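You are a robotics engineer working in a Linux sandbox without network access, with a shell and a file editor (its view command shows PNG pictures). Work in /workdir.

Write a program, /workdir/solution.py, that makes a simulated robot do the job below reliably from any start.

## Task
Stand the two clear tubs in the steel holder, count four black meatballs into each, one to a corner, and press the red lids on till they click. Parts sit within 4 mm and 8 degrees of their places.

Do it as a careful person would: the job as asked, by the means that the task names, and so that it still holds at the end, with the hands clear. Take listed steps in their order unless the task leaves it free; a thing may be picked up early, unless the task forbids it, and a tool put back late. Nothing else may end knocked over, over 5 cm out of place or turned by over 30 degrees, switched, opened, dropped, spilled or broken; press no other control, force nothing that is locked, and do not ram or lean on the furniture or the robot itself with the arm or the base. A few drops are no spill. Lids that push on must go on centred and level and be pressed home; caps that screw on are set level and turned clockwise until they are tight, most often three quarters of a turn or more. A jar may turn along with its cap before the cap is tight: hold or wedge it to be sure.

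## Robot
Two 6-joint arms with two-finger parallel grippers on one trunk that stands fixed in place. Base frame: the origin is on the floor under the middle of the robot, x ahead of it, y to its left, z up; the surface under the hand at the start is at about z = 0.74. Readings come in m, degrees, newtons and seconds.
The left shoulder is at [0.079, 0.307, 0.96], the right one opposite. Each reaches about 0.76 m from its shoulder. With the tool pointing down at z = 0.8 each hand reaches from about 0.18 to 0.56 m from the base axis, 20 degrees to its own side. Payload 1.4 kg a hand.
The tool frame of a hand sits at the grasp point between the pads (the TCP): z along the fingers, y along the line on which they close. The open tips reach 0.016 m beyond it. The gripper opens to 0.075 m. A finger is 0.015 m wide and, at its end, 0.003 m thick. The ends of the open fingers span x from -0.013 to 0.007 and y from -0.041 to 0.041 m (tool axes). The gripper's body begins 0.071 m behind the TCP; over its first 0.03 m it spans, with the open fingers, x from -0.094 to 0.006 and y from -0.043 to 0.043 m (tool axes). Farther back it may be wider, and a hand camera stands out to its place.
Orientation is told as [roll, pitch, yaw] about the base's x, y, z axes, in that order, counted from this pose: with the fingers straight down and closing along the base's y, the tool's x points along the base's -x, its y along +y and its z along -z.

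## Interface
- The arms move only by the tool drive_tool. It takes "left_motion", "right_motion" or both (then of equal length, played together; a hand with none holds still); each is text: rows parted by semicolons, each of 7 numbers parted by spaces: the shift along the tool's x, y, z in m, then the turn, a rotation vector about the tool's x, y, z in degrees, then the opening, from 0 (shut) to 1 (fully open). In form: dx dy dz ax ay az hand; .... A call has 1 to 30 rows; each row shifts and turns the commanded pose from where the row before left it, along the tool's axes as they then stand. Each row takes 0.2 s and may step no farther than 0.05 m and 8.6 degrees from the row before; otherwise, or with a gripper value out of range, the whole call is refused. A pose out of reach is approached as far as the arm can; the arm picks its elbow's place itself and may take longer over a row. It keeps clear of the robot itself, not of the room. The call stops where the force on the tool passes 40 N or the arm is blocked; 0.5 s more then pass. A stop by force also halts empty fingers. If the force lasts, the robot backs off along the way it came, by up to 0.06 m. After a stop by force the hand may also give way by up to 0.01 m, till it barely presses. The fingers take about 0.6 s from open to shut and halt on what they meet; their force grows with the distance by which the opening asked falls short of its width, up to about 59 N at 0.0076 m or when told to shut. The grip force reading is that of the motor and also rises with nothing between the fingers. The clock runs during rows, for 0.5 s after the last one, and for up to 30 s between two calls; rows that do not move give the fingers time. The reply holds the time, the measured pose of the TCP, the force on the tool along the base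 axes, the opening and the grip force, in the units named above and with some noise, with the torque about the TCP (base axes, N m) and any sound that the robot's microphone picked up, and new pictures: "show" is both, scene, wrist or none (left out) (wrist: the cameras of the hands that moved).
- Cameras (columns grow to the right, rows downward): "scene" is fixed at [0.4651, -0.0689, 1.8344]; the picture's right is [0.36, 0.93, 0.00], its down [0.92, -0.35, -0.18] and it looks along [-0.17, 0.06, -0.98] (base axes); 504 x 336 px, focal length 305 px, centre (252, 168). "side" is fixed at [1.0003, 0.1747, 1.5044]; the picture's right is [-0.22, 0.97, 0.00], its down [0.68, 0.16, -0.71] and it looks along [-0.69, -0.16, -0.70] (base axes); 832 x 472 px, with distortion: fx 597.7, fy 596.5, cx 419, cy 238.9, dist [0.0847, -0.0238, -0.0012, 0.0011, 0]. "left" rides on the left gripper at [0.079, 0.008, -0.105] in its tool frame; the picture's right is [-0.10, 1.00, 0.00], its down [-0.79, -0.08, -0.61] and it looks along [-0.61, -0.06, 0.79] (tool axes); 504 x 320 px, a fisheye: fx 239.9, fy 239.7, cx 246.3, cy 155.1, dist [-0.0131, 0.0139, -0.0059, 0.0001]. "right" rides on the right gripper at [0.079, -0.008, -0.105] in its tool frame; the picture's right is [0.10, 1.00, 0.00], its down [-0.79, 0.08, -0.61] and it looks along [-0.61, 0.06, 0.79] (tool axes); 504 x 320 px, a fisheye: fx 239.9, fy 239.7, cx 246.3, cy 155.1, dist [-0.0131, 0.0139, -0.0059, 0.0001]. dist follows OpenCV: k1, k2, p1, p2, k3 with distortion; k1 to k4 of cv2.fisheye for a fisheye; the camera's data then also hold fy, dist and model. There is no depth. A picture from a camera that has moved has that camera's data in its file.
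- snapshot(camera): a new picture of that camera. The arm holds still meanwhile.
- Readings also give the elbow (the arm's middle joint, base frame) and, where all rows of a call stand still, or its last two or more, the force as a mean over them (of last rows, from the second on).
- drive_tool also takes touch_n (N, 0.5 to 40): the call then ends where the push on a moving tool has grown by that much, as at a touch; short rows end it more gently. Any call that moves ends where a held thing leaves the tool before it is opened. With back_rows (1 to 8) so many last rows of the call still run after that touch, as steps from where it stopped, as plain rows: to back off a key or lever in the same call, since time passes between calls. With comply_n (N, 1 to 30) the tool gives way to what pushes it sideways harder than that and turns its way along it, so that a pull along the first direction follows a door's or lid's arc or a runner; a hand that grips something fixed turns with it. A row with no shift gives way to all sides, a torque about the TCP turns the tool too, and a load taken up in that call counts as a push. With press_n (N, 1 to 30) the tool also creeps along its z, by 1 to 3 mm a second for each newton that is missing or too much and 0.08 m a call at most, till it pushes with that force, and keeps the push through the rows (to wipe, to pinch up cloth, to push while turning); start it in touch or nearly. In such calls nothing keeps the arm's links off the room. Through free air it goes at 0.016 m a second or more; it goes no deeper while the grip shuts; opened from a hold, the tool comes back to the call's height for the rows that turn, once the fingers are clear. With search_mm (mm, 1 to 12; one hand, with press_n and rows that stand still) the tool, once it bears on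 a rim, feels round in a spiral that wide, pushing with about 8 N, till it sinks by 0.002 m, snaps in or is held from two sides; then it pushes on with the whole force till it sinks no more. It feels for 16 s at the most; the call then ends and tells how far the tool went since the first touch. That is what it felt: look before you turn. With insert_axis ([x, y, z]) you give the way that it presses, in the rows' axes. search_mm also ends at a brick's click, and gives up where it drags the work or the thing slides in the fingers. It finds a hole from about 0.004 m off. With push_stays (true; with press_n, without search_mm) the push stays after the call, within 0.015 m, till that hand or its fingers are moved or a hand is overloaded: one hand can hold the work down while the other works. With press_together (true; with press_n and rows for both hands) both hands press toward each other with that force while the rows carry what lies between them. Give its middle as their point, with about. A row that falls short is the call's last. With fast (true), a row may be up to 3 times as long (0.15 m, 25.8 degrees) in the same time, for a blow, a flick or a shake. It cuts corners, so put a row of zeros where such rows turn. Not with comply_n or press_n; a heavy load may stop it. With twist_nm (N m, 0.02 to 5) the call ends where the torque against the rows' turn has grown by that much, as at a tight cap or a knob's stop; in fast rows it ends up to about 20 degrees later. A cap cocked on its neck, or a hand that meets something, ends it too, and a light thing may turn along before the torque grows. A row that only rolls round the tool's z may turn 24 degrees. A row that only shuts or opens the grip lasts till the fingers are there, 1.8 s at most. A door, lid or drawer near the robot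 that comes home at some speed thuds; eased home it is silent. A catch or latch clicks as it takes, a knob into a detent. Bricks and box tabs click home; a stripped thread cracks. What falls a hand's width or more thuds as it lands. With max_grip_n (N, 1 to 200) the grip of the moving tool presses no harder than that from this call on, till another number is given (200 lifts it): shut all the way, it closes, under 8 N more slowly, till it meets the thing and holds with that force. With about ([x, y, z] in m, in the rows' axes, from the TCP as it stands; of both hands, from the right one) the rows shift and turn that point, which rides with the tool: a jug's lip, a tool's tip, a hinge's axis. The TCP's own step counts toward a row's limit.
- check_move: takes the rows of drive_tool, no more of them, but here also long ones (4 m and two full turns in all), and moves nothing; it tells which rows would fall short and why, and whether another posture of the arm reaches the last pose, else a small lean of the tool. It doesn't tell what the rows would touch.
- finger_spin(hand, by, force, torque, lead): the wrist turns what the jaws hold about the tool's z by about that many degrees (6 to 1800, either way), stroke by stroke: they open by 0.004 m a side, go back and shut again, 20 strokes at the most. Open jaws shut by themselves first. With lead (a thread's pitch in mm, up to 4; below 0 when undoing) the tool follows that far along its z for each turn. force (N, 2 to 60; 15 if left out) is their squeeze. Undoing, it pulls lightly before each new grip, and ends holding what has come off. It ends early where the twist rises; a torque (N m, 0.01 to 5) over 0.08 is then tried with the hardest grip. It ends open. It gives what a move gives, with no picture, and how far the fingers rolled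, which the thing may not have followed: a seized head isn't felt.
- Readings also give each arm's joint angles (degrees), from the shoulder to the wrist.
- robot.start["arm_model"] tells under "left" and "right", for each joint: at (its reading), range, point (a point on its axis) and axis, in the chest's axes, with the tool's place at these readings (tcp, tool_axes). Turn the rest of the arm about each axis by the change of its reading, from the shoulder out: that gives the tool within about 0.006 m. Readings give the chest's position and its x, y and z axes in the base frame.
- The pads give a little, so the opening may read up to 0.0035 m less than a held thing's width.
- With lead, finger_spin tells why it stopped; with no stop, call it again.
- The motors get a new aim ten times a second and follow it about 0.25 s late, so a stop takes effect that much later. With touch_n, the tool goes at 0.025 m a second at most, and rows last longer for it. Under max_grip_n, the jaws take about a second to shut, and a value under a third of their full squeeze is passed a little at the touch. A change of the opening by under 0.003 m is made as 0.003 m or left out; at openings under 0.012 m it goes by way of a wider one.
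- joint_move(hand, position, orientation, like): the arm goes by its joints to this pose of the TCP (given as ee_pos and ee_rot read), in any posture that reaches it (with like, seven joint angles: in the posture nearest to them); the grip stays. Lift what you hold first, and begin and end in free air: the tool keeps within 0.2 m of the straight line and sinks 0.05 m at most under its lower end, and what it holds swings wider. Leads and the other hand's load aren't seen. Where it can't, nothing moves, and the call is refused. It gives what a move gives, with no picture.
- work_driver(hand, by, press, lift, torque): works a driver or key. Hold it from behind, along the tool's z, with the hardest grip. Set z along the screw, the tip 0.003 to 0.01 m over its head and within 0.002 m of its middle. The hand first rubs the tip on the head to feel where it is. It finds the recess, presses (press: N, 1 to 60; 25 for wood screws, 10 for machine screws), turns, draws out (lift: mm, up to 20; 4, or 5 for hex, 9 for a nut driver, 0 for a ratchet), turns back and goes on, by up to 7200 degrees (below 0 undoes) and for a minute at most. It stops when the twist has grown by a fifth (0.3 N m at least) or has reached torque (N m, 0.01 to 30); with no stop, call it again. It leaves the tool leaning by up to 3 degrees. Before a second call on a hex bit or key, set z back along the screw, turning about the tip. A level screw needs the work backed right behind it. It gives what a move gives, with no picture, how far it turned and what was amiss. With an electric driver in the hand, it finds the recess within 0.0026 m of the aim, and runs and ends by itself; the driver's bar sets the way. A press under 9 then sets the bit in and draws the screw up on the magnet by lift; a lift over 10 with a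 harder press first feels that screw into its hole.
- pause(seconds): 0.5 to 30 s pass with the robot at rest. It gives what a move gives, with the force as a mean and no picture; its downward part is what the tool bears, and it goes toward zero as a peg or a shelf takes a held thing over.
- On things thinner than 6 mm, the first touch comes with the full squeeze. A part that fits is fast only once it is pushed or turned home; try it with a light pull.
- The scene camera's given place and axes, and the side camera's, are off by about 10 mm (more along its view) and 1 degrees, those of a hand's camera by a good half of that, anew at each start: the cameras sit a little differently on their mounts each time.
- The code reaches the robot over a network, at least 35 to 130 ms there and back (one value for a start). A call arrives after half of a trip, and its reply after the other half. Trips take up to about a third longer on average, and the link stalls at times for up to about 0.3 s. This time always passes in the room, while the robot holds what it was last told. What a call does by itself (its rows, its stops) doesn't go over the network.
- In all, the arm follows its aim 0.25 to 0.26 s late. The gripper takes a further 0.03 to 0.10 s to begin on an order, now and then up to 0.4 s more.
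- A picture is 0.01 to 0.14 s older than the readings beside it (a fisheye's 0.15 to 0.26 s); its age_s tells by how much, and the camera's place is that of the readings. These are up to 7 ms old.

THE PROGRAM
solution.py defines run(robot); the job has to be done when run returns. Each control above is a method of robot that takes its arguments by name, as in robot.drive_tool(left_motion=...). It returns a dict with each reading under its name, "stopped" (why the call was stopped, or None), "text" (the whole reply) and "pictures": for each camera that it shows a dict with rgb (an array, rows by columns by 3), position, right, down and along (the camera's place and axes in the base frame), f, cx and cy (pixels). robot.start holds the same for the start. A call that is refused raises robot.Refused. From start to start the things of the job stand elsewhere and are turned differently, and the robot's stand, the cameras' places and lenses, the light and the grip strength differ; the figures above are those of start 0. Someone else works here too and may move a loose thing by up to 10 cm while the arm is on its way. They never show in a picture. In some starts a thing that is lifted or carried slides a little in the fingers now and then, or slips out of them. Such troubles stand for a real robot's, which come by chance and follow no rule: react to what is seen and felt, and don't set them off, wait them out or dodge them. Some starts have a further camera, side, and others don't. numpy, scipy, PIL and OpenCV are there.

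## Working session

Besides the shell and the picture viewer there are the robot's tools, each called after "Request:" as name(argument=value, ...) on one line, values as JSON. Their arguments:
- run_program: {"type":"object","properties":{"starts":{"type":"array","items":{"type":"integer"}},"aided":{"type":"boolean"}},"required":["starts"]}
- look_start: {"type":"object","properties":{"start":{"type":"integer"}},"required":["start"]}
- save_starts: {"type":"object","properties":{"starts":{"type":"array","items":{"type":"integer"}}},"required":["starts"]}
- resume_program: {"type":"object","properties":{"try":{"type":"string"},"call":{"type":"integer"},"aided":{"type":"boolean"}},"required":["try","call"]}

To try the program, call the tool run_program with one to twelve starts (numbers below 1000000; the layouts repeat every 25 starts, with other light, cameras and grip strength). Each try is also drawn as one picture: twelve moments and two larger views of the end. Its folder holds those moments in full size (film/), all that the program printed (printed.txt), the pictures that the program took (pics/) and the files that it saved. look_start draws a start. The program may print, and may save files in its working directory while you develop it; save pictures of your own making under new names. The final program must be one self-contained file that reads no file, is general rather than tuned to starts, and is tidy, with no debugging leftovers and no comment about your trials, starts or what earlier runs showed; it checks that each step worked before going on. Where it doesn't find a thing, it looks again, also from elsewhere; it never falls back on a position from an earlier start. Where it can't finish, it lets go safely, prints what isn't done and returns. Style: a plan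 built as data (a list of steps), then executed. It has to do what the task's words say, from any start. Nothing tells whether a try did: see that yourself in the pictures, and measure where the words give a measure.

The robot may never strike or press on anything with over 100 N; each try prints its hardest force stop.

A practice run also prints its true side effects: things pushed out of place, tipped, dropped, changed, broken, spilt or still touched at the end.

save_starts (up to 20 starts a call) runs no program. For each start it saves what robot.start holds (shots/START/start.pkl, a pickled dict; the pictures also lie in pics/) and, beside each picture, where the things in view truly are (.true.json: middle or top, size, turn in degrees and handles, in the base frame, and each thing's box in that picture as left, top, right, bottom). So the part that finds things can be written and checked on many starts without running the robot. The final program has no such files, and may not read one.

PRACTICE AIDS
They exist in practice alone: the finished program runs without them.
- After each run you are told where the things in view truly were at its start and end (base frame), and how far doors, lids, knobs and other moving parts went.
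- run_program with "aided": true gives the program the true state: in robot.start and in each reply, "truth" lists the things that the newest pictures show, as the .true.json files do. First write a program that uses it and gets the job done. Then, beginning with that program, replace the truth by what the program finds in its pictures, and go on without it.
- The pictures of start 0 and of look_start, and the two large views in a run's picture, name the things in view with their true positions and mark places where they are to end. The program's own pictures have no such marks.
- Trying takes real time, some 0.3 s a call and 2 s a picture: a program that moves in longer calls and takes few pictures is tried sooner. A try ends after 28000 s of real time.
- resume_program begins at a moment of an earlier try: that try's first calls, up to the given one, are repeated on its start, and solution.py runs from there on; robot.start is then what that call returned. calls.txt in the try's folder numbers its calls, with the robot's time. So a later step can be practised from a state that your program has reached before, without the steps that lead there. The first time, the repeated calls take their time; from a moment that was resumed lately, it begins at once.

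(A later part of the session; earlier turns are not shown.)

```bash
cd /workdir; cat src/60_arm*
```

```text
# ---------------------------------------------------------------- the arms

JOINTS = [0, 1, 3, 4, 5, 6]                     # the third of the seven readings is a dummy
ROW_SHIFT, ROW_TURN, MOST_ROWS = 0.048, 8.3 * DEG, 30
FELL_SHORT = "fell short"
PLAY = 0.2 * DEG                                # half the slack between a motor and its link
# A joint trails its command by its droop and its friction, and creeps no finer than in steps of its slip.
DROOP = np.radians([0, -0.32, -0.2, -0.05, 0, 0])
FRICTION = np.radians([0.33, 1.53, 1.03, 1.12, 0.88, 0.85])
FRICTION_BY_LOAD = np.radians([0, 0.11, 0.15, 0, 0, 0])
SLIP = np.radians([0.22, 0.5, 0.45, 0.35, 0.25, 0.35])
STIFFNESS = np.array([80.0, 80, 80, 10, 10, 10])    # N m a radian


class Chain:
    """The nominal kinematics of an arm, in the base frame, for many sets of joint angles at once."""

    def __init__(self, model, chest):
        self.zero = np.radians(model["at"])[JOINTS]
        self.low, self.high = np.radians(model["range"])[JOINTS].T
        self.points = apply(chest, model["point"])[JOINTS]
        self.axes = unit(np.array(model["axis"])[JOINTS] @ chest[:3, :3].T)
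        self.tool = chest @ pose(proper(model["tool_axes"]), model["tcp"])
        upper, fore = unit(np.diff(self.points[1:4], axis=0))
        self.low[2] = max(self.low[2], self.zero[2] - np.arccos(upper @ fore) + 8 * DEG)    # never quite stretched

    def forward(self, angles):
        """Tool poses, Jacobians (shift of the TCP, turn) and points on the joint axes."""
        change = np.atleast_2d(angles) - self.zero
        link = np.tile(np.eye(4), (len(change), 1, 1))
        axes, points = np.zeros((2, len(change), 6, 3))
        for j, (axis, point) in enumerate(zip(self.axes, self.points)):
            axes[:, j], points[:, j] = link[:, :3, :3] @ axis, link[:, :3, :3] @ point + link[:, :3, 3]
            skew, angle = np.cross(np.eye(3), axis), change[:, j, None, None]
            step = np.tile(np.eye(4), (len(change), 1, 1))
            step[:, :3, :3] += np.sin(angle) * skew + (1 - np.cos(angle)) * (skew @ skew)
            step[:, :3, 3] = point - step[:, :3, :3] @ point
            link = link @ step
        tools = link @ self.tool
        slopes = np.concatenate([np.cross(axes, tools[:, None, :3, 3] - points), axes], 2).transpose(0, 2, 1)
        return tools, slopes, points

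    def seed(self, goals):
        """Joint angles near those that reach the goals with the elbow up."""
        wrist = goals[:, :3, 3] - 0.045 * goals[:, :3, 0] - 0.17 * goals[:, :3, 2] - self.points[0]
        bearing = np.arctan2(wrist[:, 1], wrist[:, 0])
        angles = np.tile(np.radians([0.0, 40, 75, 55, 90, 0]), (len(goals), 1))
        angles[:, 0] = bearing * self.axes[0, 2]
        tools, slopes, _ = self.forward(angles)
        lacking = np.cross(tools[:, :3, 1], goals[:, :3, 1])
        angles[:, 5] = np.arctan2((lacking * slopes[:, 3:, 5]).sum(1), (tools[:, :3, 1] * goals[:, :3, 1]).sum(1))
        return angles

    def solve(self, goals, angles=None):
        """Joint angles for the goals, and whether each is met."""
        angles = self.seed(goals) if angles is None else np.tile(angles, (len(goals), 1))
        for _ in range(25):
            tools, slopes, _ = self.forward(angles)
            error = np.c_[goals[:, :3, 3] - tools[:, :3, 3],
                          Rotation.from_matrix(goals[:, :3, :3] @ tools[:, :3, :3].transpose(0, 2, 1)).as_rotvec()]
            if np.abs(error).max() < 2e-6:
                break
            back = slopes.transpose(0, 2, 1)
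            step = np.linalg.solve(back @ slopes + 2e-5 * np.eye(6), back @ error[..., None])[..., 0]
            angles = angles + step / np.maximum(1, np.abs(step).max(1, keepdims=True) / 0.35)
            angles[:, 2] = np.maximum(angles[:, 2], self.low[2])
        return angles, np.abs(error).max(1) < 1e-3

    def weight_torques(self, angles):
        """Roughly what the arm's own weight loads each joint with, in N m."""
        tools, slopes, points = self.forward(angles)
        masses = ((1, points[:, 1:3].mean(1), 14.0), (2, points[:, 2:4].mean(1), 10.0), (3, points[:, 4], 5.0),
                  (5, (tools @ [-0.04, 0, -0.11, 1])[:, :3], 9.0))
        torques = np.zeros((len(tools), 6))
        for last, centre, weight in masses:
            moment = np.cross(centre[:, None] - points, -weight * UP)
            torques[:, :last + 1] += (moment * slopes[:, 3:].transpose(0, 2, 1)).sum(-1)[:, :last + 1]
        return torques - [0, 9.0, 4.8, 0.4, 0, 0]


class Arm:
    """One arm. It learns from its camera where it truly is, and leads its joints against their friction.

    Poses are those of the real fingers, in the station frame. The learnt errors are, for each joint, an offset,
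    a share of slack and a give under weight, and last a shift and turn of the station itself.
    """

    def __init__(self, robot, hand):
        self.robot, self.hand = robot, hand
        start = robot.start
        self.chain = Chain(start["arm_model"][hand], pose(proper(start["chest axes"]), start["chest position"]))
        self.station, self.local = np.eye(4), np.eye(4)
        self.errors = np.r_[np.zeros(6), -PLAY * np.array([1, 0.2, 0, 1, 1, 1]), np.zeros(10)]
        self.error_doubt = np.diag(np.square(np.r_[
            np.array([1.2, 2, 2, 2.5, 1.5, 3.5]) * DEG, np.full(6, 0.07 * DEG),
            np.array([0, 0.12, 0.25, 0.8, 1.5, 0]) * DEG, 0.018, 0.018, 0.004, 1.5 * DEG]))
        self.slack, self.droop, self.more_friction = np.zeros(6), DROOP, np.zeros(6)
        self.stubborn = np.zeros(6)             # the further lead for joints that did not stir when last asked to
        self.shunned = []                       # postures in which the present step has gone wrong
        self.clicked, self.stopped, self.synced = False, None, False
        self.read(start)
        self.command = self.angles
        self.grip = min(self.opening / FULL_OPENING, 1.0)
        self.mount = inverse(self.told) @ View(start["pictures"][hand]).told
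        self.held, self.hold, self.ready = None, None, False

    def read(self, reply):
        self.reply = reply
        rot = Rotation.from_euler("xyz", reply[self.hand + "_ee_rot"], degrees=True).as_matrix() @ TOOL_DOWN
        self.told = pose(rot, reply[self.hand + "_ee_pos"])
        coarse = np.radians(reply[self.hand + "_joint angles"])[JOINTS]
        tools, slopes, _ = self.chain.forward(coarse)
        slope = slopes[0, :3]
        gain = slope.T @ np.linalg.inv(slope @ slope.T + 0.01 * np.eye(3))
        self.angles = coarse + gain @ (self.told[:3, 3] - tools[0, :3, 3])
        self.opening = reply[self.hand + "_gripper_width"]
        self.force = self.station[:3, :3].T @ reply[self.hand + "_wrist_force"]
        self.clicked |= any(sound in str(reply.get("heard")) for sound in ("click", "snap"))

    # ---- where the hand truly is

    def frame(self):
        """The base frame as seen from the station."""
        return self.local @ flat(*self.errors[18:]) @ inverse(self.station)

    def bend(self, angles, slack):
        """How far the links stand from their motors' readings."""
        return self.errors[:6] + self.errors[6:12] * slack + self.errors[12:18] * self.chain.weight_torques(angles)[0]

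    def links(self):
        return self.angles + self.bend(self.angles, self.slack)

    def tools(self, links):
        return self.frame() @ self.chain.forward(links)[0]

    @property
    def pose(self):
        return self.tools(self.links())[0]

    def slopes(self):
        """How each joint shifts and turns the TCP, along the station's axes."""
        return np.kron(np.eye(2), self.frame()[:3, :3]) @ self.chain.forward(self.links())[1][0]

    def reach(self, goals, near=None):
        """Link angles for the goals, and how far each stays inside the joints' ranges (below 0: out of reach)."""
        links, met = self.chain.solve(inverse(self.frame()) @ np.array(goals).reshape(-1, 4, 4), near)
        motors = links - self.errors[:6]
        room = np.minimum(motors - self.chain.low, self.chain.high - motors).min(1)
        return links, np.where(met, room, -1.0)

    def spheres(self, links, opening, load=()):
        """Centres and radii of spheres that enclose the hand, its load and the forearm, in each of these postures."""
        tools, _, points = self.chain.forward(links)
        hand = np.array([*hand_spheres(opening, self.mount[:3, 3]), *load])
        forearm = np.linspace(points[:, 2], points[:, 3], 6, axis=1)
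        centres = np.concatenate([hand[:, :3] @ tools[:, :3, :3].transpose(0, 2, 1) + tools[:, None, :3, 3],
                                  forearm, points[:, 4:5]], 1)
        return apply(self.frame(), centres), np.r_[hand[:, 3], np.full(7, 0.05)]

    def view(self):
        """What the hand's camera shows now, placed by the arm's readings."""
        if self.hand not in self.reply.get("pictures", ()):
            self.send([], 1, show="wrist")
        view = View(self.reply["pictures"][self.hand])
        view.free = gripper_mask(view, self.mount, self.opening)
        self.local = np.eye(4)
        joints = carry_over(pose(None, self.pose[:3, 3]))
        stray = joints @ spread(0.0011, 0.0009, 0.28, 0.22) @ joints.T
        joints = joints @ self.slopes()
        self.error_slopes = np.c_[joints, joints * self.slack, joints * self.chain.weight_torques(self.angles),
                                  np.eye(6)[:, [0, 1, 2, 5]]]
        view.pose = self.pose @ self.mount
        view.doubt = self.error_slopes @ self.error_doubt @ self.error_slopes.T + stray
        return view

    def learn_place(self, view, fit):
        """Corrects the newest view, and what is known of the arm, by a fit of the station's edges."""
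        info, wrong = fit.info / 2, six_of(inverse(view.pose @ fit.pose))
        gain = self.error_doubt @ self.error_slopes.T @ np.linalg.solve(np.eye(6) + info @ view.doubt, info)
        self.errors = self.errors + gain @ wrong
        self.error_doubt = self.error_doubt - gain @ self.error_slopes @ self.error_doubt
        view.pose, view.doubt = inverse(fit.pose), 2 * fit.doubt
        self.local = view.pose @ inverse(self.pose @ self.mount)

    def find_mount(self):
        """Finds how the camera really sits on the hand from the outline of the fingers at two openings."""
        seen, to_tool = inverse(self.mount), carry_over(self.mount)
        doubt = to_tool @ spread(0.004, 0.0075, 0.4, 0.4) @ to_tool.T
        info, pull, found = np.linalg.inv(doubt), np.zeros(6), 0
        for opening in (0.03, FULL_OPENING):
            self.set_fingers(opening, show="wrist")
            view = self.view()
            fit = fit_edges(view, lambda eye: gripper_edges(self.hand, self.opening), seen, doubt, mask=view.lens)
            if fit.support > 0.6:
                info, pull, found = info + fit.info, pull + fit.pull, found + 1
        if found == 2:
            self.mount = inverse(seen @ nudge(np.linalg.solve(info, pull)))
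        return found == 2

    # ---- moving

    def friction(self, angles):
        return FRICTION + self.more_friction + FRICTION_BY_LOAD * self.chain.weight_torques(angles)[0]

    def sync(self):
        """The robot never tells its commanded pose: makes it a known one, that in which the arm stands without strain."""
        self.command = np.clip(self.angles + self.droop, self.chain.low, self.chain.high)
        tool = self.chain.forward(self.command)[0][0]
        angles = Rotation.from_matrix(tool[:3, :3] @ TOOL_DOWN.T).as_euler("xyz", degrees=True)
        try:
            self.read(self.robot.joint_move(hand=self.hand, position=tool[:3, 3].tolist(), orientation=angles.tolist(),
                                            like=np.insert(self.command / DEG, 2, 0).tolist()))
            self.synced = True
        except self.robot.Refused:
            self.synced = False

    def send(self, commands, still=0, **options):
        """Drives through the commanded joint angles, then stands for some rows; tells why it stopped, if it did."""
        commands = np.clip(np.reshape(commands, (-1, 6)), self.chain.low - 2 * DEG, self.chain.high)
        rows, tools = [], self.chain.forward([self.command, *commands])[0]
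        for before, after in zip(tools, tools[1:]):
            step = six_of(inverse(before) @ after)
            parts = int(max(np.linalg.norm(step[:3]) / ROW_SHIFT, np.linalg.norm(step[3:]) / ROW_TURN)) + 1
            for k in range(parts):
                rows.append(np.r_[turn(-step[3:] * k / parts) @ step[:3], step[3:] / DEG] / parts)
        rows += [np.zeros(6)] * still
        for first in range(0, len(rows), MOST_ROWS):
            text = "; ".join(" ".join(f"{v:.6f}" for v in (*row, self.grip)) for row in rows[first:first + MOST_ROWS])
            now = {key: value for key, value in options.items() if key != "show" or first + MOST_ROWS >= len(rows)}
            self.read(self.robot.drive_tool(**{self.hand + "_motion": text}, **now))
            self.stopped = self.reply["stopped"] or (FELL_SHORT if "out of reach" in self.reply["text"] else None)
            if self.stopped:
                break
        if len(commands):
            self.command = commands[-1]
        if self.stopped or "press_n" in options or len(commands) and not self.synced:
            self.sync()
        return self.stopped

    def follow(self, path, free=True, show=False):
        """Takes the links through the given angles, one set a row.

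        A move through free air ends with the strain taken off the joints, which would else creep on.
        """
        start, friction = self.angles, self.friction(self.angles)
        heading = np.clip((self.command - start - self.droop) / friction, -0.75, 0.75)
        last, slack, commands, run = self.links(), self.slack, [], np.zeros(6)
        for links in path:
            moving = np.abs(links - last) > 0.03 * DEG
            way = np.where(moving, np.sign(links - last), heading)
            run = np.where(way * heading > 0, run, 0) + np.abs(links - last) * moving
            slack, last = np.where(moving, way, slack), np.where(moving, links, last)
            if not commands and np.abs(way - heading).max() > 0.5:
                commands.append(start + self.droop + 0.85 * friction * way)
            heading, rest = way, last - self.bend(last, slack) + self.droop
            commands.append(rest + self.friction(last) * way)
        extra = self.stubborn * (self.stubborn * heading > 0) * (run > 0)
        aim = commands.pop() + extra
        stopped = self.send(commands + [aim] * 3 + [aim, rest] * free, **({"show": "wrist"} if show else {}))
        gone = self.angles - start
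        self.slack = np.where(run > 1.0 * DEG, slack, np.clip(self.slack + gone / PLAY, -1, 1))
        stuck = free * (np.abs(gone) < 0.1 * DEG) * (run < 1.5 * DEG)
        self.stubborn = np.where(run > 0, stuck * np.clip(extra + 0.6 * SLIP * heading, -3 * SLIP, 3 * SLIP), self.stubborn)
        if free and not stopped and np.linalg.norm(self.force) < 9:
            self.learn_lag(aim, heading, run > 0, np.abs(gone) > SLIP)
        return stopped

    def learn_lag(self, aim, heading, driven, moved):
        """A joint that has just moved trails its aim by its droop and friction; learns both from what is left over."""
        extra = aim - self.angles - self.droop - self.friction(self.angles) * heading
        extra = np.clip(extra, -2 * SLIP, 2 * SLIP) * (driven & (moved | (extra * heading > 1.5 * SLIP)))
        self.droop = np.clip(self.droop + 0.15 * extra, DROOP - 0.6 * DEG, DROOP + 0.6 * DEG)
        self.more_friction = np.clip(self.more_friction + 0.08 * extra * heading, -0.25 * FRICTION, 0.25 * FRICTION)

    def lifted(self, links, height):
        """A posture with the hand this much higher: straight up where the arm reaches, else swung up from the shoulder."""
        higher, room = self.reach(pose(None, height * UP) @ self.tools(links), links)
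        if room[0] > 6 * DEG:
            return higher[0]
        return links + np.eye(6)[1] * height / self.chain.forward(links)[1][0, 2, 1]

    def line(self, start, goal, speed):
        """Link angles, one set a row, that take the hand straight from the posture start toward the goal, as far as it reaches."""
        origin = self.tools(start)[0]
        shift, rotation = goal[:3, 3] - origin[:3, 3], turn_of(goal[:3, :3] @ origin[:3, :3].T)
        shares = eased(max(np.linalg.norm(shift) / speed, np.linalg.norm(rotation) / (25 * DEG)))
        links, room = self.reach([pose(turn(s * rotation) @ origin[:3, :3], origin[:3, 3] + s * shift) for s in shares], start)
        count = np.cumprod(room > -1.5 * DEG).sum()
        return links[:count] if count else start[None]

    def arc(self, start, end):
        """Link angles, one set a row, that take all joints evenly from one posture to another."""
        tools = self.tools(np.linspace(start, end, 9))
        steps = np.array([six_of(inverse(a) @ b) for a, b in zip(tools, tools[1:])])
        shift, rotation = np.linalg.norm(steps.reshape(-1, 2, 3), axis=2).sum(0)
        return start + np.outer(eased(max(shift / 0.18, rotation / (36 * DEG))), end - start)

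    def glide(self, goal, speed=0.08, **options):
        return self.follow(self.line(self.links(), goal, speed), **options)

    def miss(self, goal):
        """The shift and turn that would bring the hand to the goal, along the station's axes."""
        now = self.pose
        return np.r_[goal[:3, 3] - now[:3, 3], turn_of(goal[:3, :3] @ now[:3, :3].T)]

    def trim(self, goal, within, tries=7):
        """Brings the hand within the six tolerances of the goal, stirring as few joints as will do; tells whether it is."""
        nearest, reachable = np.inf, self.reach(goal, self.links())[1][0] > -1 * DEG
        for left in range(tries * reachable, -1, -1):
            miss, slopes = self.miss(goal) / within, self.slopes() / within[:, None]
            nearest = min(nearest, np.abs(miss).max())
            if nearest < 1 or np.abs(miss).max() > 2 * nearest + 2 or not left:
                break
            choices = []
            for chosen in np.array(list(itertools.product((0, 1), repeat=6)))[1:]:
                part = slopes * chosen
                step = np.linalg.solve(part.T @ part + np.eye(6) * (0.3 / DEG) ** 2, part.T @ miss)
                least = SLIP - np.abs(self.errors[6:12] * (np.sign(step) - self.slack))
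                step = np.sign(step) * np.maximum(np.abs(step), np.maximum(least, 0.05 * DEG)) * chosen
                choices.append((np.sum((miss - slopes @ step) ** 2) + np.sum((0.42 * SLIP * part) ** 2), step))
            step = min(choices, key=lambda choice: choice[0])[1]
            rows = 1 + int(np.abs(step).max() / (1.2 * DEG))
            if self.follow(np.linspace(self.links(), self.links() + step, rows + 1)[1:]):
                return False
        return np.abs(miss).max() < 1

    def push(self, goal, force, rows=4):
        """Aims the soft joints so far past the goal that the hand, once held up there, pushes with this force."""
        links = self.reach(goal, self.links())[0][0]
        torques = self.slopes()[:3].T @ force
        aim = links - self.bend(links, self.slack) + self.droop + torques / STIFFNESS + self.friction(links) * np.tanh(torques / STIFFNESS / FRICTION)
        return self.send(np.linspace(self.command, aim, rows + 1)[1:], 2)

    def press(self, force):
        """Lets the robot itself bear straight down with this force for a while."""
        return self.send([], 15, press_n=force, insert_axis=(-self.told[2, :3]).tolist())

    def relax(self):
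        """Takes all strain off the joints, so that the hand neither pushes nor springs when it lets go."""
        return self.send(np.linspace(self.command, self.angles + self.droop, 3)[1:])

    def set_fingers(self, opening, force=200, **options):
        self.grip = float(np.clip(opening / FULL_OPENING, 0, 1))
        self.send([], 2, max_grip_n=force, **options)


def eased(seconds):
    """The share of a move that is done after each row, gentle at its start and at its end."""
    rows = int(seconds / 0.2 + 1.8)
    speeds = np.minimum(1, np.minimum((np.arange(rows) + 1) / 1.5, (rows - np.arange(rows)) / 2.5))
    return np.cumsum(speeds) / speeds.sum()
```

```bash
cd /workdir; cat src/70_bench* src/80_moves*
```

```text
# ---------------------------------------------------------------- what is known of the things

COUNTS = {"tub": 2, "lid": 2, "ball": 8}
HALF_SIZES = {"tub": TUB_HALF, "lid": LID_HALF, "ball": BALL_RADIUS}
SURE = {"tub": 0.5, "lid": 0.6, "ball": 0.5}    # the support of an edge fit that shows a thing is there
VOXEL, PILE_HEIGHT = 0.008, 0.15
WORK_REGION = (*BOARD[:2], WORK_RANGE)


def outline_points(kind):
    """Points in a thing's own frame whose hull encloses it."""
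    half = HALF_SIZES[kind]
    if kind == "ball":
        return half * unit(np.array(list(itertools.product((-1, 0, 1), repeat=3)))) * 1.1
    top = square(0, 0, half, half, TUB_HEIGHT) if kind == "tub" else square(0, 0, KNOB_RADIUS, KNOB_RADIUS, LID_HEIGHT)
    return np.r_[square(0, 0, half, half, 0), square(0, 0, half, half, LID_PLATE), top]


class Thing:
    """A tub, lid or ball: its pose in the station frame and how surely it has been seen (over 1: from close by)."""

    def __init__(self, kind, where, score):
        self.kind, self.pose, self.score = kind, where, score

    def boxes(self):
        half = HALF_SIZES[self.kind]
        if self.kind == "tub":
            return fence((0, 0, half, half), TUB_WALL, TUB_HEIGHT, self.pose)
        if self.kind == "lid":
            return [slab((0, 0, size, size), 0, top, self.pose) for size, top in ((half, LID_PLATE), (KNOB_RADIUS, LID_HEIGHT))]
        return [slab((0, 0, 0.8 * half, 0.8 * half), -0.8 * half, 0.8 * half, self.pose)]


class Pocket:
    """One of the holder's two places and what has been put there."""

    def __init__(self, place):
        self.place = flat(*place, PLATE_TOP)
        self.tub, self.lid, self.balls = None, None, {}
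        self.nest = np.zeros(3)                 # the corner that the tub has been drawn into

    def cell(self, corner):
        return apply(self.tub.pose, [*corner, TUB_WALL + BALL_REST])

    def rim(self):
        return self.tub.pose @ flat(0, 0, TUB_HEIGHT)


class Bench:
    """The things on the table, in the station frame, and the room that they leave."""

    def __init__(self, station):
        self.station, self.holder = station, np.eye(4)
        self.pockets = [Pocket(place) for place in POCKETS]
        self.loose, self.vain = [], []
        self.pile_points = field((*BOARD[:2], 0.5), VOXEL, z=-BOARD_THICKNESS)[:, :, None] + np.outer(
            np.arange(0.5, 2 * PILE_HEIGHT / VOXEL), VOXEL * UP)
        self.pile_seen, self.pile_carved = np.zeros((2, *self.pile_points.shape[:3]), bool)
        self.pile_gaps = np.ones(self.pile_seen.shape)

    def things(self, without=None):
        placed = [thing for pocket in self.pockets for thing in (pocket.tub, pocket.lid) if thing]
        return [thing for thing in self.loose + placed if thing is not without]

    def seat(self, pocket):
        return self.holder @ pocket.place

    def is_placed(self, where):
        return any(pocket.tub and distance(pocket.tub.pose, where) < 0.04 for pocket in self.pockets)

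    # ---- room

    def gaps(self, centres, radii, without=None):
        """For each set of spheres: its gap to each hard thing, and its gap to the pile of cloth."""
        things = self.things(without)
        boxes = [slab(BOARD, -0.1, 0), slab((0, 0, 2, 2), -0.1, -BOARD_THICKNESS), slab(*SHELF, inverse(self.station)),
                 *fence(TRAY, TRAY_WALL, TRAY_RIM), *holder_boxes(self.holder)]
        gaps = [np.linalg.norm(centres - thing.pose[:3, 3], axis=-1) - BALL_RADIUS for thing in things if thing.kind == "ball"]
        for frame, low, high in boxes + [box for thing in things if thing.kind != "ball" for box in thing.boxes()]:
            over = np.abs(apply(inverse(frame), centres) - (low + high) / 2) - (high - low) / 2
            gaps.append(np.linalg.norm(np.maximum(over, 0), axis=-1) + np.minimum(over.max(-1), 0))
        cells = np.moveaxis(centres - self.pile_points[0, 0, 0], -1, 0) / VOXEL
        soft = ndimage.map_coordinates(self.pile_gaps, cells, order=1, mode="nearest")
        return (np.array(gaps) - radii).min(-1).T, (soft - radii).min(-1)

    def map_pile(self, views):
        """Bounds the pile of cloth: it can only be where no view shows anything else, and its sides slope."""
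        for view in views:
            coloured = red_mask(view, 0.2) | (view.tint > 0.16) & (view.value > 50)
            coloured = ndimage.binary_fill_holes(cv2.morphologyEx(coloured.astype(np.uint8), cv2.MORPH_CLOSE, np.ones((7, 7))))
            pixels = view.project(self.pile_points)
            seen = view.sample(view.free, pixels) > 0.99
            inside = view.sample(coloured.astype(np.float32), pixels) > 0.01
            self.pile_seen |= seen & inside
            self.pile_carved |= seen & ~inside
        solid = np.cumprod(~self.pile_carved[..., 1:], axis=2).astype(bool)
        foot = solid[..., 0] & self.pile_seen[..., 1] & (outside(BOARD, self.pile_points[:, :, 0]) > -0.02)
        for lid in self.things():
            if lid.kind == "lid" and lid.score > 0.8:
                foot &= np.linalg.norm(self.pile_points[:, :, 0, :2] - lid.pose[:2, 3], axis=-1) > 0.055
        patches = ndimage.label(foot)[0]
        foot &= np.bincount(patches.ravel())[patches] * VOXEL ** 2 > 0.002
        foot = ndimage.binary_dilation(foot, iterations=20, mask=solid[..., 0] & ~self.pile_seen[..., 1])
        slope = 0.025 + 1.6 * VOXEL * ndimage.distance_transform_edt(foot)
        heights = np.minimum(np.minimum((solid.sum(2) + 1) * VOXEL, slope), PILE_HEIGHT) * foot
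        inside = self.pile_points[..., 2] + BOARD_THICKNESS < heights[..., None]
        if inside.any():
            self.pile_gaps = VOXEL * np.where(inside, 0.5 - ndimage.distance_transform_edt(inside),
                                              ndimage.distance_transform_edt(~inside) - 0.5)

    # ---- seeing

    def blinds(self, frame, kinds=("lid", "ball"), without=None):
        """The boxes of the holder and of things of these kinds, which hide what lies behind them, as seen from a frame."""
        boxes = holder_boxes(self.holder) + [box for thing in self.things(without) if thing.kind in kinds for box in thing.boxes()]
        return [(inverse(frame) @ at, low, high) for at, low, high in boxes]

    def register(self, view):
        """A fit of the station's edges to a view, or None where too little of it shows."""
        guesses = [(inverse(view.pose), view.doubt)]
        if np.trace(view.doubt[3:, 3:]) > (2.2 * DEG) ** 2:
            back, seen = carry_over(self.holder), inverse(view.pose) @ self.holder
            pins = [pin_to_label(view, seen, doubt_at(view, self.holder), pair)
                    for ends in label_ends(view, PLATE_TOP) for pair in (ends, ends[::-1])]
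            guesses = [(seen @ inverse(self.holder), back @ doubt @ back.T) for seen, doubt, surprise in pins if surprise < 30]
        fits = [fit_edges(view, lambda eye: station_edges(eye, self.holder), *guess, self.blinds(np.eye(4))) for guess in guesses]
        return max((fit for fit in fits if fit.count >= 15 and fit.support > 0.55), key=lambda fit: fit.score, default=None)

    def fit(self, view, kind, guess, doubt):
        """Fits a thing's edges near a guessed pose; the result's pose is in the station frame."""
        fit = fit_edges(view, EDGES[kind], inverse(view.pose) @ guess, doubt, self.blinds(guess, ()), tries=30)
        return fit._replace(pose=view.pose @ fit.pose)

    def fit_loose(self, view, kind, where):
        """The support and pose of the best fit of a tub or lid that lies at about this place in any of the ways it can."""
        ways = resting(where, HALF_SIZES[kind], self.holder)
        ways += [way for pocket in self.pockets for way in askew(self.seat(pocket))
                 if kind == "tub" and distance(way[0], where) < 0.008]
        fits = [self.fit(view, kind, guess, doubt + doubt_at(view, guess)) for guess, doubt in ways]
        fit = max(fits, key=lambda fit: fit.support * min(fit.count, 8))
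        return fit.support * (fit.count >= 4), fit.pose

    def candidates(self, view, kind, region):
        """(score, pose) of what may be a loose thing of the kind in a close view, the likeliest first."""
        found, known = find(kind, [view], region, self.holder), [thing.pose for thing in self.loose if thing.kind == kind]
        if kind == "ball":
            found += [(2.0, at) for at in known if np.linalg.norm(at[:2, 3] - region[:2]) < region[2] and view.sees(at[:3, 3])]
            found = thin_out([trace_ball(view, at[:3, 3], self.holder) for _, at in thin_out(found, 0.012)[:24]], 1.6 * BALL_RADIUS)
        found.sort(key=lambda pair: -pair[0] - 0.25 * any(distance(at, pair[1]) < 0.6 * HALF_SIZES[kind] for at in known))
        return [pair for pair in found if not self.is_placed(pair[1])][:2 * COUNTS[kind]]

    def take_stock(self, views, kinds=COUNTS):
        """Lists anew the loose things that the views show from afar."""
        for kind in kinds:
            found = [(score - 0.25 * sum(k == kind and distance(where, at) < 0.02 for k, at in self.vain), where)
                     for score, where in find(kind, views, WORK_REGION, self.holder) if not self.is_placed(where)]
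            wanted = COUNTS[kind] - sum({"tub": bool(p.tub), "lid": bool(p.lid), "ball": len(p.balls)}[kind] for p in self.pockets)
            found = thin_out([pair for pair in found if pair[0] > 0.2], 1.5 * HALF_SIZES[kind])[:wanted]
            self.loose = [thing for thing in self.loose if thing.kind != kind] + [Thing(kind, at, score) for score, at in found]
        self.map_pile(views)

    def refresh(self, view, target, span, kinds):
        """Brings the loose things round a target up to date from a close view; returns those that it shows."""
        middle, shown = target.pose[:3, 3], []
        for kind in kinds:
            half, known = HALF_SIZES[kind], [thing for thing in self.loose if thing.kind == kind]
            for score, where in self.candidates(view, kind, (*middle[:2], span)):
                ray = unit(where[:3, 3] - view.eye)
                gaps = [np.linalg.norm(np.cross(thing.pose[:3, 3] - view.eye, ray)) for thing in known]
                thing = known[np.argmin(gaps)] if min(gaps, default=1) < 1.2 * half else Thing(kind, where, 0)
                if thing in shown:
                    continue
                support, where = (score, where) if kind == "ball" else self.fit_loose(view, kind, where)
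                if support > SURE[kind] and score + support > (1.0 if thing in known else 1.25):
                    if thing is target or -ray[2] > 0.62:
                        thing.pose, thing.score = where, 1 + support
                        if thing not in known:
                            known.append(thing)
                            self.loose.append(thing)
                    shown.append(thing)
        for thing in list(self.loose):
            points = apply(thing.pose, outline_points(thing.kind))
            if (thing.kind in kinds and thing not in shown and distance(thing.pose, target.pose) < 0.8 * span
                    and view.sees(points).all() and not hidden(points[-1], view.eye, self.blinds(np.eye(4), without=thing))):
                thing.score -= 0.4
                if thing.score < 0.3:
                    self.loose.remove(thing)
        return shown

    def forget(self, thing):
        """Notes that a thing wasn't to be had where it seemed to lie."""
        self.vain.append((thing.kind, thing.pose))
        self.loose = [other for other in self.loose if other is not thing]

    def see_tub(self, views, pocket):
        """Takes from close views whether a tub stands in the pocket. One that hangs askew in it counts as loose."""
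        seat = self.seat(pocket)
        ways = [(seat @ pose(None, POCKET_PLAY * pocket.nest), spread(0.001, 0.0005, 0.5, 1.0)), *askew(seat)]
        supports = np.array([np.mean([self.fit(view, "tub", *way).support for view in views]) for way in ways])
        best = (supports - 0.04 * (np.arange(len(ways)) > 0)).argmax()
        if supports[best] > SURE["tub"] - 0.07:
            self.loose = [thing for thing in self.loose if distance(thing.pose, seat) > 0.03]
            if best:
                self.loose.append(Thing("tub", ways[best][0], 1.5))
            else:
                pocket.tub = Thing("tub", ways[0][0], 2.0)

    def see_balls(self, view, pocket):
        """Takes from a close view which corners of a seated tub hold a ball, and how far off its place each lies."""
        for corner in CORNERS:
            score, where = best_ball(view, pocket.cell(corner), 0.007, near_ball)
            if score > SURE["ball"]:
                pocket.balls[corner] = apply(inverse(pocket.tub.pose), where[:3, 3])[:2] - corner

    def follow_holder(self, view):
        """Finds the holder anew and, if it has been shifted, moves what stands in it along."""
        found = find_holder(view, 0.0, holder_edges)
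        if found and np.abs(apply(found[0], square(*PLATE, 0)) - apply(self.holder, square(*PLATE, 0))).max() > 0.005:
            for thing in set(self.things()) - set(self.loose):
                thing.pose = found[0] @ inverse(self.holder) @ thing.pose
            self.holder = found[0]


# ---------------------------------------------------------------- choosing grasps and ways

# How a kind is taken: the height of the grip on it, the openings to come with, the squeeze, the width that it then
# has, in how many turns it can be taken, and how far the hand must rise till the fingertips are clear of it.
Handling = namedtuple("Handling", "height openings force width turns clear")
HANDLING = {"tub": Handling(0.0215, (FULL_OPENING,), 12, 0.0655, 4, 0.024),
            "lid": Handling(0.019, (0.042,), 30, 0.021, 12, 0.018),
            "ball": Handling(0.0015, (0.043, 0.037), 5, 0.0275, 24, 0.026)}
Grasp = namedtuple("Grasp", "cost arm thing hold opening")

# A tub or lid is set on its place as by feel: it comes down beside it with one corner low, is drawn in till that
# corner catches, and is then levelled. Each stage: the shift toward the low corner, the tilt in degrees, the height.
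HOOKING = {"tub": ((-0.004, 7, 0.021), (-0.004, 7, 0.013), (0.006, 7, 0.013), (0.006, 5, 0.004), (0.004, 0, -0.001)),
           "lid": ((0.0045, 8, 0.013), (0.0045, 8, 0.003), (-0.007, 8, 0.003), (-0.008, 0, -0.005))}

GRIP_POINT = np.array([-0.001, 0, 0.0095])      # the spot between the pads that bears a thing, in tool axes
VIEW_POINT = np.array([0.024, 0, 0.07])         # a spot that the hand's camera sees well, in front of the fingers
PITCHES = np.radians([-20, -10, 0, 10, 20, 28, 35, 41, 46, 50])
HOVER = 0.055
PARKED = np.radians([-45, 5, 90, 85, 90, 0])


def hand_poses(point, tool_point, turns=24):
    """Tool poses, in many turns and leans, that bring a point of the tool to this point."""
    rots = [turn([0, 0, 2 * np.pi * k / turns]) @ turn([0, -pitch, 0]) @ TOOL_DOWN for k in range(turns) for pitch in PITCHES]
    return np.array([pose(rot, point - rot @ tool_point) for rot in rots])


def raised(poses, height, way=UP):
    return pose(None, height * way) @ poses


def load_spheres(arm):
    """Spheres (x, y, z, radius) in tool axes that enclose what the hand holds."""
    if not arm.held:
        return []
    if arm.held.kind == "ball":
        return [(*arm.hold[:3, 3], BALL_RADIUS)]
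    ticks = np.linspace(-1, 1, 4) * (HALF_SIZES[arm.held.kind] - 0.005)
    return [(*apply(arm.hold, [x, y, 0.008]), 0.008) for x in ticks for y in ticks]


def pose_costs(bench, arm, goals, opening, without=None, wanted=0.008, load=(), rise=0.0):
    """How awkward each tool pose is, come to from this far above it, and its link angles.

    Awkward are things close by, a leaning hand, joints near their ends and an elbow too straight for fine moves.
    """
    links, room = arm.reach(goals)
    elbow = links[:, 2].copy()
    if rise and (room > 0).any():
        higher, room_there = arm.reach(raised(goals[room > 0], rise))
        elbow[room > 0] = np.minimum(elbow[room > 0], higher[:, 2])
        room[room > 0] = np.minimum(room[room > 0], room_there)
    costs, fine = np.full(len(goals), np.inf), room > 0.5 * DEG
    if fine.any():
        hard, soft = bench.gaps(*arm.spheres(links[fine], opening, load), without)
        crowded = (np.maximum(wanted - hard, 0) / wanted * 2) ** 2 + np.maximum(wanted / 4 - hard, 0) / 0.0002
        lean = np.arccos(np.clip(-goals[fine, 2, 2], -1, 1))
        costs[fine] = (crowded.sum(1) + (np.maximum(wanted + 0.004 - soft, 0) / 0.008) ** 2
                       + (np.maximum(12 * DEG - room[fine], 0) / (4 * DEG)) ** 2 + (lean / (25 * DEG)) ** 2
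                       + (np.maximum(48 * DEG + arm.errors[2] - elbow[fine], 0) / (5.5 * DEG)) ** 2)
        for shunned in arm.shunned:
            costs += 5 * np.exp(-np.sum(((links - shunned) / (14 * DEG)) ** 2, axis=1))
    return costs, links


def way_costs(start, ends):
    return np.abs(ends - start) @ np.array([0.3, 0.3, 0.3, 0.3, 1.0, 0.5])


def drop_poses(arm, cell, rim, opening, centre):
    """Tool poses that hold a ball's centre over the cell with the fingertips just above the rim."""
    goals = hand_poses(cell, centre)
    spheres = np.array(hand_spheres(opening, arm.mount[:3, 3]))
    tips = spheres[spheres[:, 2] > 0]
    goals[:, 2, 3] = rim + 0.004 - (goals[:, 2, :3] @ tips[:, :3].T - tips[:, 3]).min(1)
    return goals


def tipping_cost(angle):
    """A ball that comes down tipped from the side it lay on rolls off its place."""
    return 12 * np.tanh((angle / (14 * DEG)) ** 2)


def drop_costs(bench, arm, cell):
    """For each pitch at which a ball is taken: how awkward it is to drop it into the cell."""
    goals = drop_poses(arm, cell, cell[2] - TUB_WALL - BALL_REST + TUB_HEIGHT, 0.036, GRIP_POINT)
    costs = pose_costs(bench, arm, goals, 0.036, wanted=0.004, rise=0.02)[0].reshape(-1, len(PITCHES)).min(0)
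    return (costs + tipping_cost(PITCHES[:, None] - PITCHES)).min(1)


def grasps(bench, arm, things, target):
    """The best way for the arm to take each of the things at each opening, so that it can also set it on the target."""
    kind = things[0].kind
    handling = HANDLING[kind]
    holds = hand_poses(handling.height * UP, GRIP_POINT, handling.turns)
    later = np.tile(drop_costs(bench, arm, target[:3, 3]), handling.turns) if kind == "ball" else 0
    shut = [sphere for sphere in hand_spheres(handling.width, arm.mount[:3, 3]) if sphere[2] > 0.01]
    for thing in things:
        for opening in handling.openings:
            costs, links = pose_costs(bench, arm, thing.pose @ holds, opening, thing, load=shut, rise=HOVER)
            costs += later + way_costs(arm.links(), links) + (opening < handling.openings[0])
            fine = np.isfinite(costs)
            if kind != "ball" and fine.any():
                ends, there = zip(*(pose_costs(bench, arm, end @ holds[fine], opening, thing, rise=0.03)
                                    for end in quarters(target)))
                costs[fine] += np.min(np.array(ends) + way_costs(links[fine], np.array(there)), axis=0)
            yield Grasp(costs.min() + 8 * max(0.85 - thing.score, 0), arm, thing, holds[costs.argmin()], opening)


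def hooked(target, end, way, stage):
    """The pose of a load that is to end at end on the target, at a stage of being hooked on by the corner that lies this way."""
    shift, tilt, height = stage
    return target @ pose(turn(tilt * DEG * unit(np.cross(UP, way))), shift * way + height * UP) @ inverse(target) @ end


def free_spots(bench, thing):
    """Level poses on the board, or for a ball in the tray, in which the thing could be laid down."""
    half = HALF_SIZES[thing.kind]
    spots = field((*BOARD[:2], 0.2), 0.02 if thing.kind == "ball" else 0.035).reshape(-1, 3)
    if thing.kind == "ball":
        spots = spots[outside(TRAY, spots) < -TRAY_WALL - 1.5 * half] + (TRAY_FLOOR + BALL_REST) * UP
    else:
        apart = np.minimum(outside(TRAY, spots), outside(PLATE, apply(inverse(bench.holder), spots)))
        spots = spots[(apart > half) & (outside(BOARD, spots) < -0.6 * half)]
    return np.array([flat(*spot, yaw) for spot in spots for yaw in np.arange(12) * np.pi / 6])


def route(bench, arm, end):
    """The postures, from the present one to the end, between which even arcs keep the arm and its load clear."""
    start, load = arm.links(), load_spheres(arm)
    ends = arm.tools([start, end])

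    def gap(postures):
        hard, soft = bench.gaps(*arm.spheres(postures, arm.opening, load), arm.held)
        return np.minimum(hard.min(1), soft + 0.004)

    routes, at_ends = [[start, end]], gap([start, end])
    for lift in (0.005, 0.025, 0.05, 0.09, 0.14):
        top = ends[:, 2, 3].max() + lift
        tops = [arm.lifted(links, top - at[2, 3]) for at, links in zip(ends, (start, end))]
        routes += [[start, tops[0], end], [start, tops[1], end], [start, *tops, end]]
    best = None
    for postures in routes:
        samples = np.concatenate([np.linspace(a, b, 3 + int(np.abs(b - a).max() / (2.5 * DEG))) for a, b in zip(postures, postures[1:])])
        gone = np.linalg.norm(arm.tools(samples)[:, None, :3, 3] - ends[:, :3, 3], axis=-1)
        wanted = np.minimum((at_ends - 0.003 + 0.25 * gone).min(1), 0.018 if arm.ready else 0.04)
        lack = (wanted - gap(samples)).max()
        if lack <= 0:
            return postures
        best = min(best or (lack, postures), (lack, postures), key=lambda pair: pair[0])
    return best[1]
```

```bash
cd /workdir; sed -n 1,260p src/90_job*
```

```text
# ---------------------------------------------------------------- doing the job

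ROUGHLY, LOOSELY, CLOSELY = tolerance(0.035, 0.035, 15, 15), tolerance(0.002, 0.002, 3, 3), tolerance(0.0012, 0.003, 2, 2)
FOR_HOOKING, FOR_DROPPING = tolerance(0.0012, 0.0018, 1.4, 0.9), tolerance(0.0007, 0.0018, 3, 4)
PRESS_FORCES, HARDEST_PRESS = (12, 22), 29

# How far a held thing may be from where it is thought to be: level across the fingers, along their closing line
# and upward, then turned about these three axes.
JUST_GRIPPED = np.array([0.002, 0.0005, 0.0005, 0.5 * DEG, 0.5 * DEG, 2 * DEG])
HELD_STILL = np.array([0.0005, 0.0003, 0.0005, 0.3 * DEG, 0.4 * DEG, 0.4 * DEG])
SLID = np.array([0.002, 0.0005, 0.004, 1 * DEG, 5 * DEG, 4 * DEG])


class Setback(Exception):
    """Something did not go as planned; the step is taken up afresh."""


class Worker:
    """Does the steps of the plan with one arm at a time, the other one parked."""

    def __init__(self, robot):
        self.robot = robot
        self.arms = [Arm(robot, "right"), Arm(robot, "left")]
        self.active, self.bench, self.cameras, self.searches, self.in_doubt = None, None, {}, 0, False

    # ---- looking

    def fixed_views(self):
        """New pictures of the fixed cameras, with the robot blanked out, in the station frame once that is known."""
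        views = []
        for name in ("scene", "side"):
            if name not in self.robot.start["pictures"]:
                continue
            view = View(self.robot.snapshot(camera=name)["pictures"][name])
            view.free = view.free.copy()
            cover(view, view.free, apply(inverse(view.told), list(itertools.product(*zip(*slab(*SHELF)[1:])))), 4)
            for arm in self.arms:
                centres, radii = arm.spheres(arm.links(), arm.opening)
                for centre, radius in zip(apply(inverse(view.told) @ arm.station, centres[0]), radii):
                    cover(view, view.free, centre + square(0, 0, radius + 0.01, radius + 0.01, 0))
            if name not in self.cameras:
                view.doubt = mount_doubt(view)
                found = self.find_station(view)
                if not found:
                    continue
                self.cameras[name] = inverse(found.pose)
            view.pose, view.doubt = self.cameras[name], spread(0.002, 0.001, 0.2, 0.2)
            views.append(view)
        return views

    def find_station(self, view):
        """The fit of the station to a view in the base frame. The first one founds the station frame."""
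        found = find_holder(view, TABLE_HEIGHT + BOARD_THICKNESS, station_edges)
        if found and not self.bench:
            self.bench = Bench(found[0])
            for arm in self.arms:
                arm.station = found[0]
        return found and found[1]

    def look(self, arm, just_gripped=False, again=True):
        """A view of the hand's camera. It tells where the hand is and how it holds its load."""
        view = arm.view()
        whole = view.free.copy()
        if arm.held and arm.held.kind != "tub":
            cover(view, view.free, apply(inverse(arm.mount) @ arm.hold, outline_points(arm.held.kind)), 5)
        fit = self.bench.register(view)
        if fit:
            arm.learn_place(view, fit)
        elif again:
            arm.send([], 1, show="wrist")
            return self.look(arm, just_gripped, False)
        view.placed, view.free = bool(fit), whole
        if arm.held and arm.held.kind == "ball":
            self.see_held_ball(arm, view, just_gripped)
        elif arm.held and just_gripped:
            self.see_load(arm, view, JUST_GRIPPED)
        elif arm.held and arm.held.kind == "lid":
            self.see_load(arm, view, SLID, self.fit_load(arm, view, HELD_STILL).support + 0.15)
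        return view

    def see_held_ball(self, arm, view, just_gripped):
        """Finds the ball between the fingers. When just gripped it still lies on the ground, which tells its depth."""
        centre = (arm.pose @ arm.hold)[:3, 3]
        if just_gripped:
            score, where = best_ball(view, np.r_[centre[:2], arm.held.pose[2, 3]], 0.004, circle_score)
            centre = where[:3, 3] if score > 0.3 else centre
        else:
            centre = slid_ball(view, centre, unit(np.cross(arm.pose[:3, 1], UP)))
        arm.hold[:3, 3] = apply(inverse(arm.pose), centre)

    def fit_load(self, arm, view, play):
        """The fit of the held tub or lid to the view, given this much play. Other red things are blanked out."""
        kind, up, mask = arm.held.kind, arm.pose[2, :3], view.free.copy()
        if kind == "lid":
            reds = [apply(thing.pose, outline_points(kind)) for thing in self.bench.things() if thing.kind == kind]
            label = apply(self.bench.holder, square(*LABEL, PLATE_TOP))
            for points in [np.linspace(label[:2], label[:1:-1], 5).reshape(-1, 3), *reds]:
                if view.sees(points).any():
                    cover(view, mask, apply(inverse(view.pose), points), 3)
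        level = pose(proper([np.cross([0, 1, 0], up), [0, 1, 0], up]), apply(arm.hold, HANDLING[kind].height * UP))
        to_thing = carry_over(inverse(arm.hold) @ level)
        return fit_edges(view, EDGES[kind], inverse(arm.mount) @ arm.hold, to_thing @ np.diag(play ** 2) @ to_thing.T, mask=mask, tries=30)

    def see_load(self, arm, view, play, needed=0.0):
        fit = self.fit_load(arm, view, play)
        if fit.count >= 4 and fit.support > max(needed, SURE[arm.held.kind] - 0.05):
            arm.hold = arm.mount @ fit.pose

    def peer(self, arm, point, farther=0.0, avoid=()):
        """Moves the hand to where its camera sees the point well, in another turn than the poses to avoid, and looks."""
        goals = hand_poses(point, VIEW_POINT + farther * unit(VIEW_POINT - arm.mount[:3, 3]))
        wanted = 0.02 if arm.ready else 0.05
        costs, links = pose_costs(self.bench, arm, goals, arm.opening, arm.held, wanted, load_spheres(arm))
        costs += way_costs(arm.links(), links)
        for other in avoid:
            costs += 6 * np.maximum(goals[:, :3, 1] @ other[:3, 1] - 0.6, 0) / 0.4
        if not costs.min() < 60:
            raise Setback("no place to look from")
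        self.travel(arm, links[costs.argmin()])
        return self.look(arm)

    def survey(self, thorough=False):
        """Takes stock from the fixed cameras and, if thorough, from a hand's camera all round the board."""
        views = []
        if thorough:
            self.searches += 1
            for x, y in square(*BOARD[:2], 0.11, 0.13, 0)[:, :2]:
                arm = self.arms[int(apply(self.bench.station, [x, y, 0])[1] > 0.03)]
                self.take_turn(arm)
                views.append(self.peer(arm, np.array([x, y, 0]), 0.06 + 0.03 * (self.searches % 3)))
        self.take_turn(None)
        fixed = self.fixed_views()
        for view in fixed[:1]:
            self.bench.follow_holder(view)
        self.bench.take_stock(fixed + [view for view in views if view.placed])

    def take_bearings(self):
        """After a mishap: looks anew at the whole bench and into the open pockets."""
        arm, self.in_doubt = self.active, False
        self.survey()
        if arm and not arm.held:
            self.take_turn(arm)
            for pocket in self.bench.pockets:
                if not pocket.lid:
                    self.inspect(arm, pocket)

    # ---- moving

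    def mishap(self, text):
        self.in_doubt = True
        return Setback(text)

    def check(self, arm, stopped):
        """Raises a setback if the load has left the hand or the move was cut short."""
        if arm.held and arm.opening < HANDLING[arm.held.kind].width - 0.006:
            lost, arm.held = arm.held, None
            raise self.mishap(f"the {lost.kind} slipped out")
        if stopped and stopped != FELL_SHORT:
            raise self.mishap(f"the {arm.hand} arm {stopped.split(';')[0]}")

    def expect(self, arm, goal, within):
        if np.abs(arm.miss(goal) / within).max() > 1:
            raise Setback(f"the {arm.hand} hand does not get to its place")

    def travel(self, arm, end, show=True):
        postures = route(self.bench, arm, end) if self.bench else [arm.links(), end]
        self.check(arm, arm.follow(np.concatenate([arm.arc(a, b) for a, b in zip(postures, postures[1:])]), show=show))

    def travel_to(self, arm, goal):
        links, room = arm.reach(goal)
        if room[0] < -1 * DEG:
            raise Setback("a pose on the way is out of reach")
        self.travel(arm, links[0])
        self.expect(arm, goal, ROUGHLY)

    def glide(self, arm, goal, speed=0.08, **options):
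        self.check(arm, arm.glide(goal, speed, **options))

    def trim(self, arm, goal, within, tries=7):
        there = arm.trim(goal, within, tries)
        self.check(arm, arm.stopped)
        return there

    def park(self, arm):
        self.travel(arm, np.r_[PARKED[:5], np.clip(arm.links()[5], -1, 1)], show=False)

    def take_turn(self, arm):
        """Parks the arm at work and, unless arm is None, gets that one ready."""
        if self.active and self.active is not arm:
            self.park(self.active)
        self.active = arm
        if arm and not arm.ready:
            self.calibrate(arm)

    def calibrate(self, arm):
        """Learns how the camera sits on the hand and where the hand truly is, from three sides of the holder."""
        views, poses, mounted = [], [], False
        for farther in (0.13, 0.10, 0.07, 0.13, 0.16, 0.10, 0.13):
            view = self.peer(arm, self.bench.holder[:3, 3] + 0.02 * np.array([0, -1, 0]), farther, poses[-2:])
            if not mounted:
                mounted = arm.find_mount()
                view = self.look(arm)
            poses.append(arm.pose)
            views += [view] * view.placed
            if len(views) == 3:
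                arm.ready = True
                self.bench.map_pile(views)
                return
        raise Setback(f"the {arm.hand} camera does not find the holder")

    # ---- taking things

    def best_grasp(self, things, arms, target):
        options = [grasp._replace(cost=grasp.cost + 2.0 * (arm is not self.active) + 1.5 * (not arm.ready))
                   for arm in arms if things for grasp in grasps(self.bench, arm, things, target)]
        return min((grasp for grasp in options if grasp.cost < 80), key=lambda grasp: grasp.cost, default=None)

    def choose(self, kind, target):
        """The best grasp of any loose thing of the kind, with its arm ready; searches if none is known."""
        for search in (None, False, True):
            if search is not None:
                self.survey(search)
            while True:
                grasp = self.best_grasp([thing for thing in self.bench.loose if thing.kind == kind], self.arms, target)
                if not grasp:
                    break
                was_ready = grasp.arm.ready
                self.take_turn(grasp.arm)
                if was_ready:
                    return grasp
        raise Setback(f"no {kind} is found within reach")

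    def sight(self, arm, thing, span):
        """Looks at the thing and at what lies round it."""
        kinds = {other.kind for other in self.bench.loose} if span > 0.05 else {thing.kind}
        if thing not in self.bench.refresh(self.look(arm), thing, span, kinds):
            self.bench.forget(thing)
            raise Setback(f"the {thing.kind} is not where it was seen")

    def fetch(self, kind, target):
        """Has a thing of the kind in hand, gripped so that it can be set on the target; returns the arm."""
        for arm in self.arms:
            if arm.held:
                self.take_turn(arm)
                if arm.held.kind == kind:
                    return arm
                self.put_back(arm)
        grasp, handling = self.choose(kind, target), HANDLING[kind]
        arm, thing = grasp.arm, grasp.thing

        def goal(height=0.0):
            return raised(thing.pose @ grasp.hold, height, thing.pose[:3, 2])

        for _ in range(4):
            if abs(arm.opening - grasp.opening) > 0.003:
                arm.set_fingers(grasp.opening)
            self.travel_to(arm, goal(HOVER))
            self.sight(arm, thing, 0.12)
            grasp = self.best_grasp([thing], [arm], target)
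            if not grasp:
```

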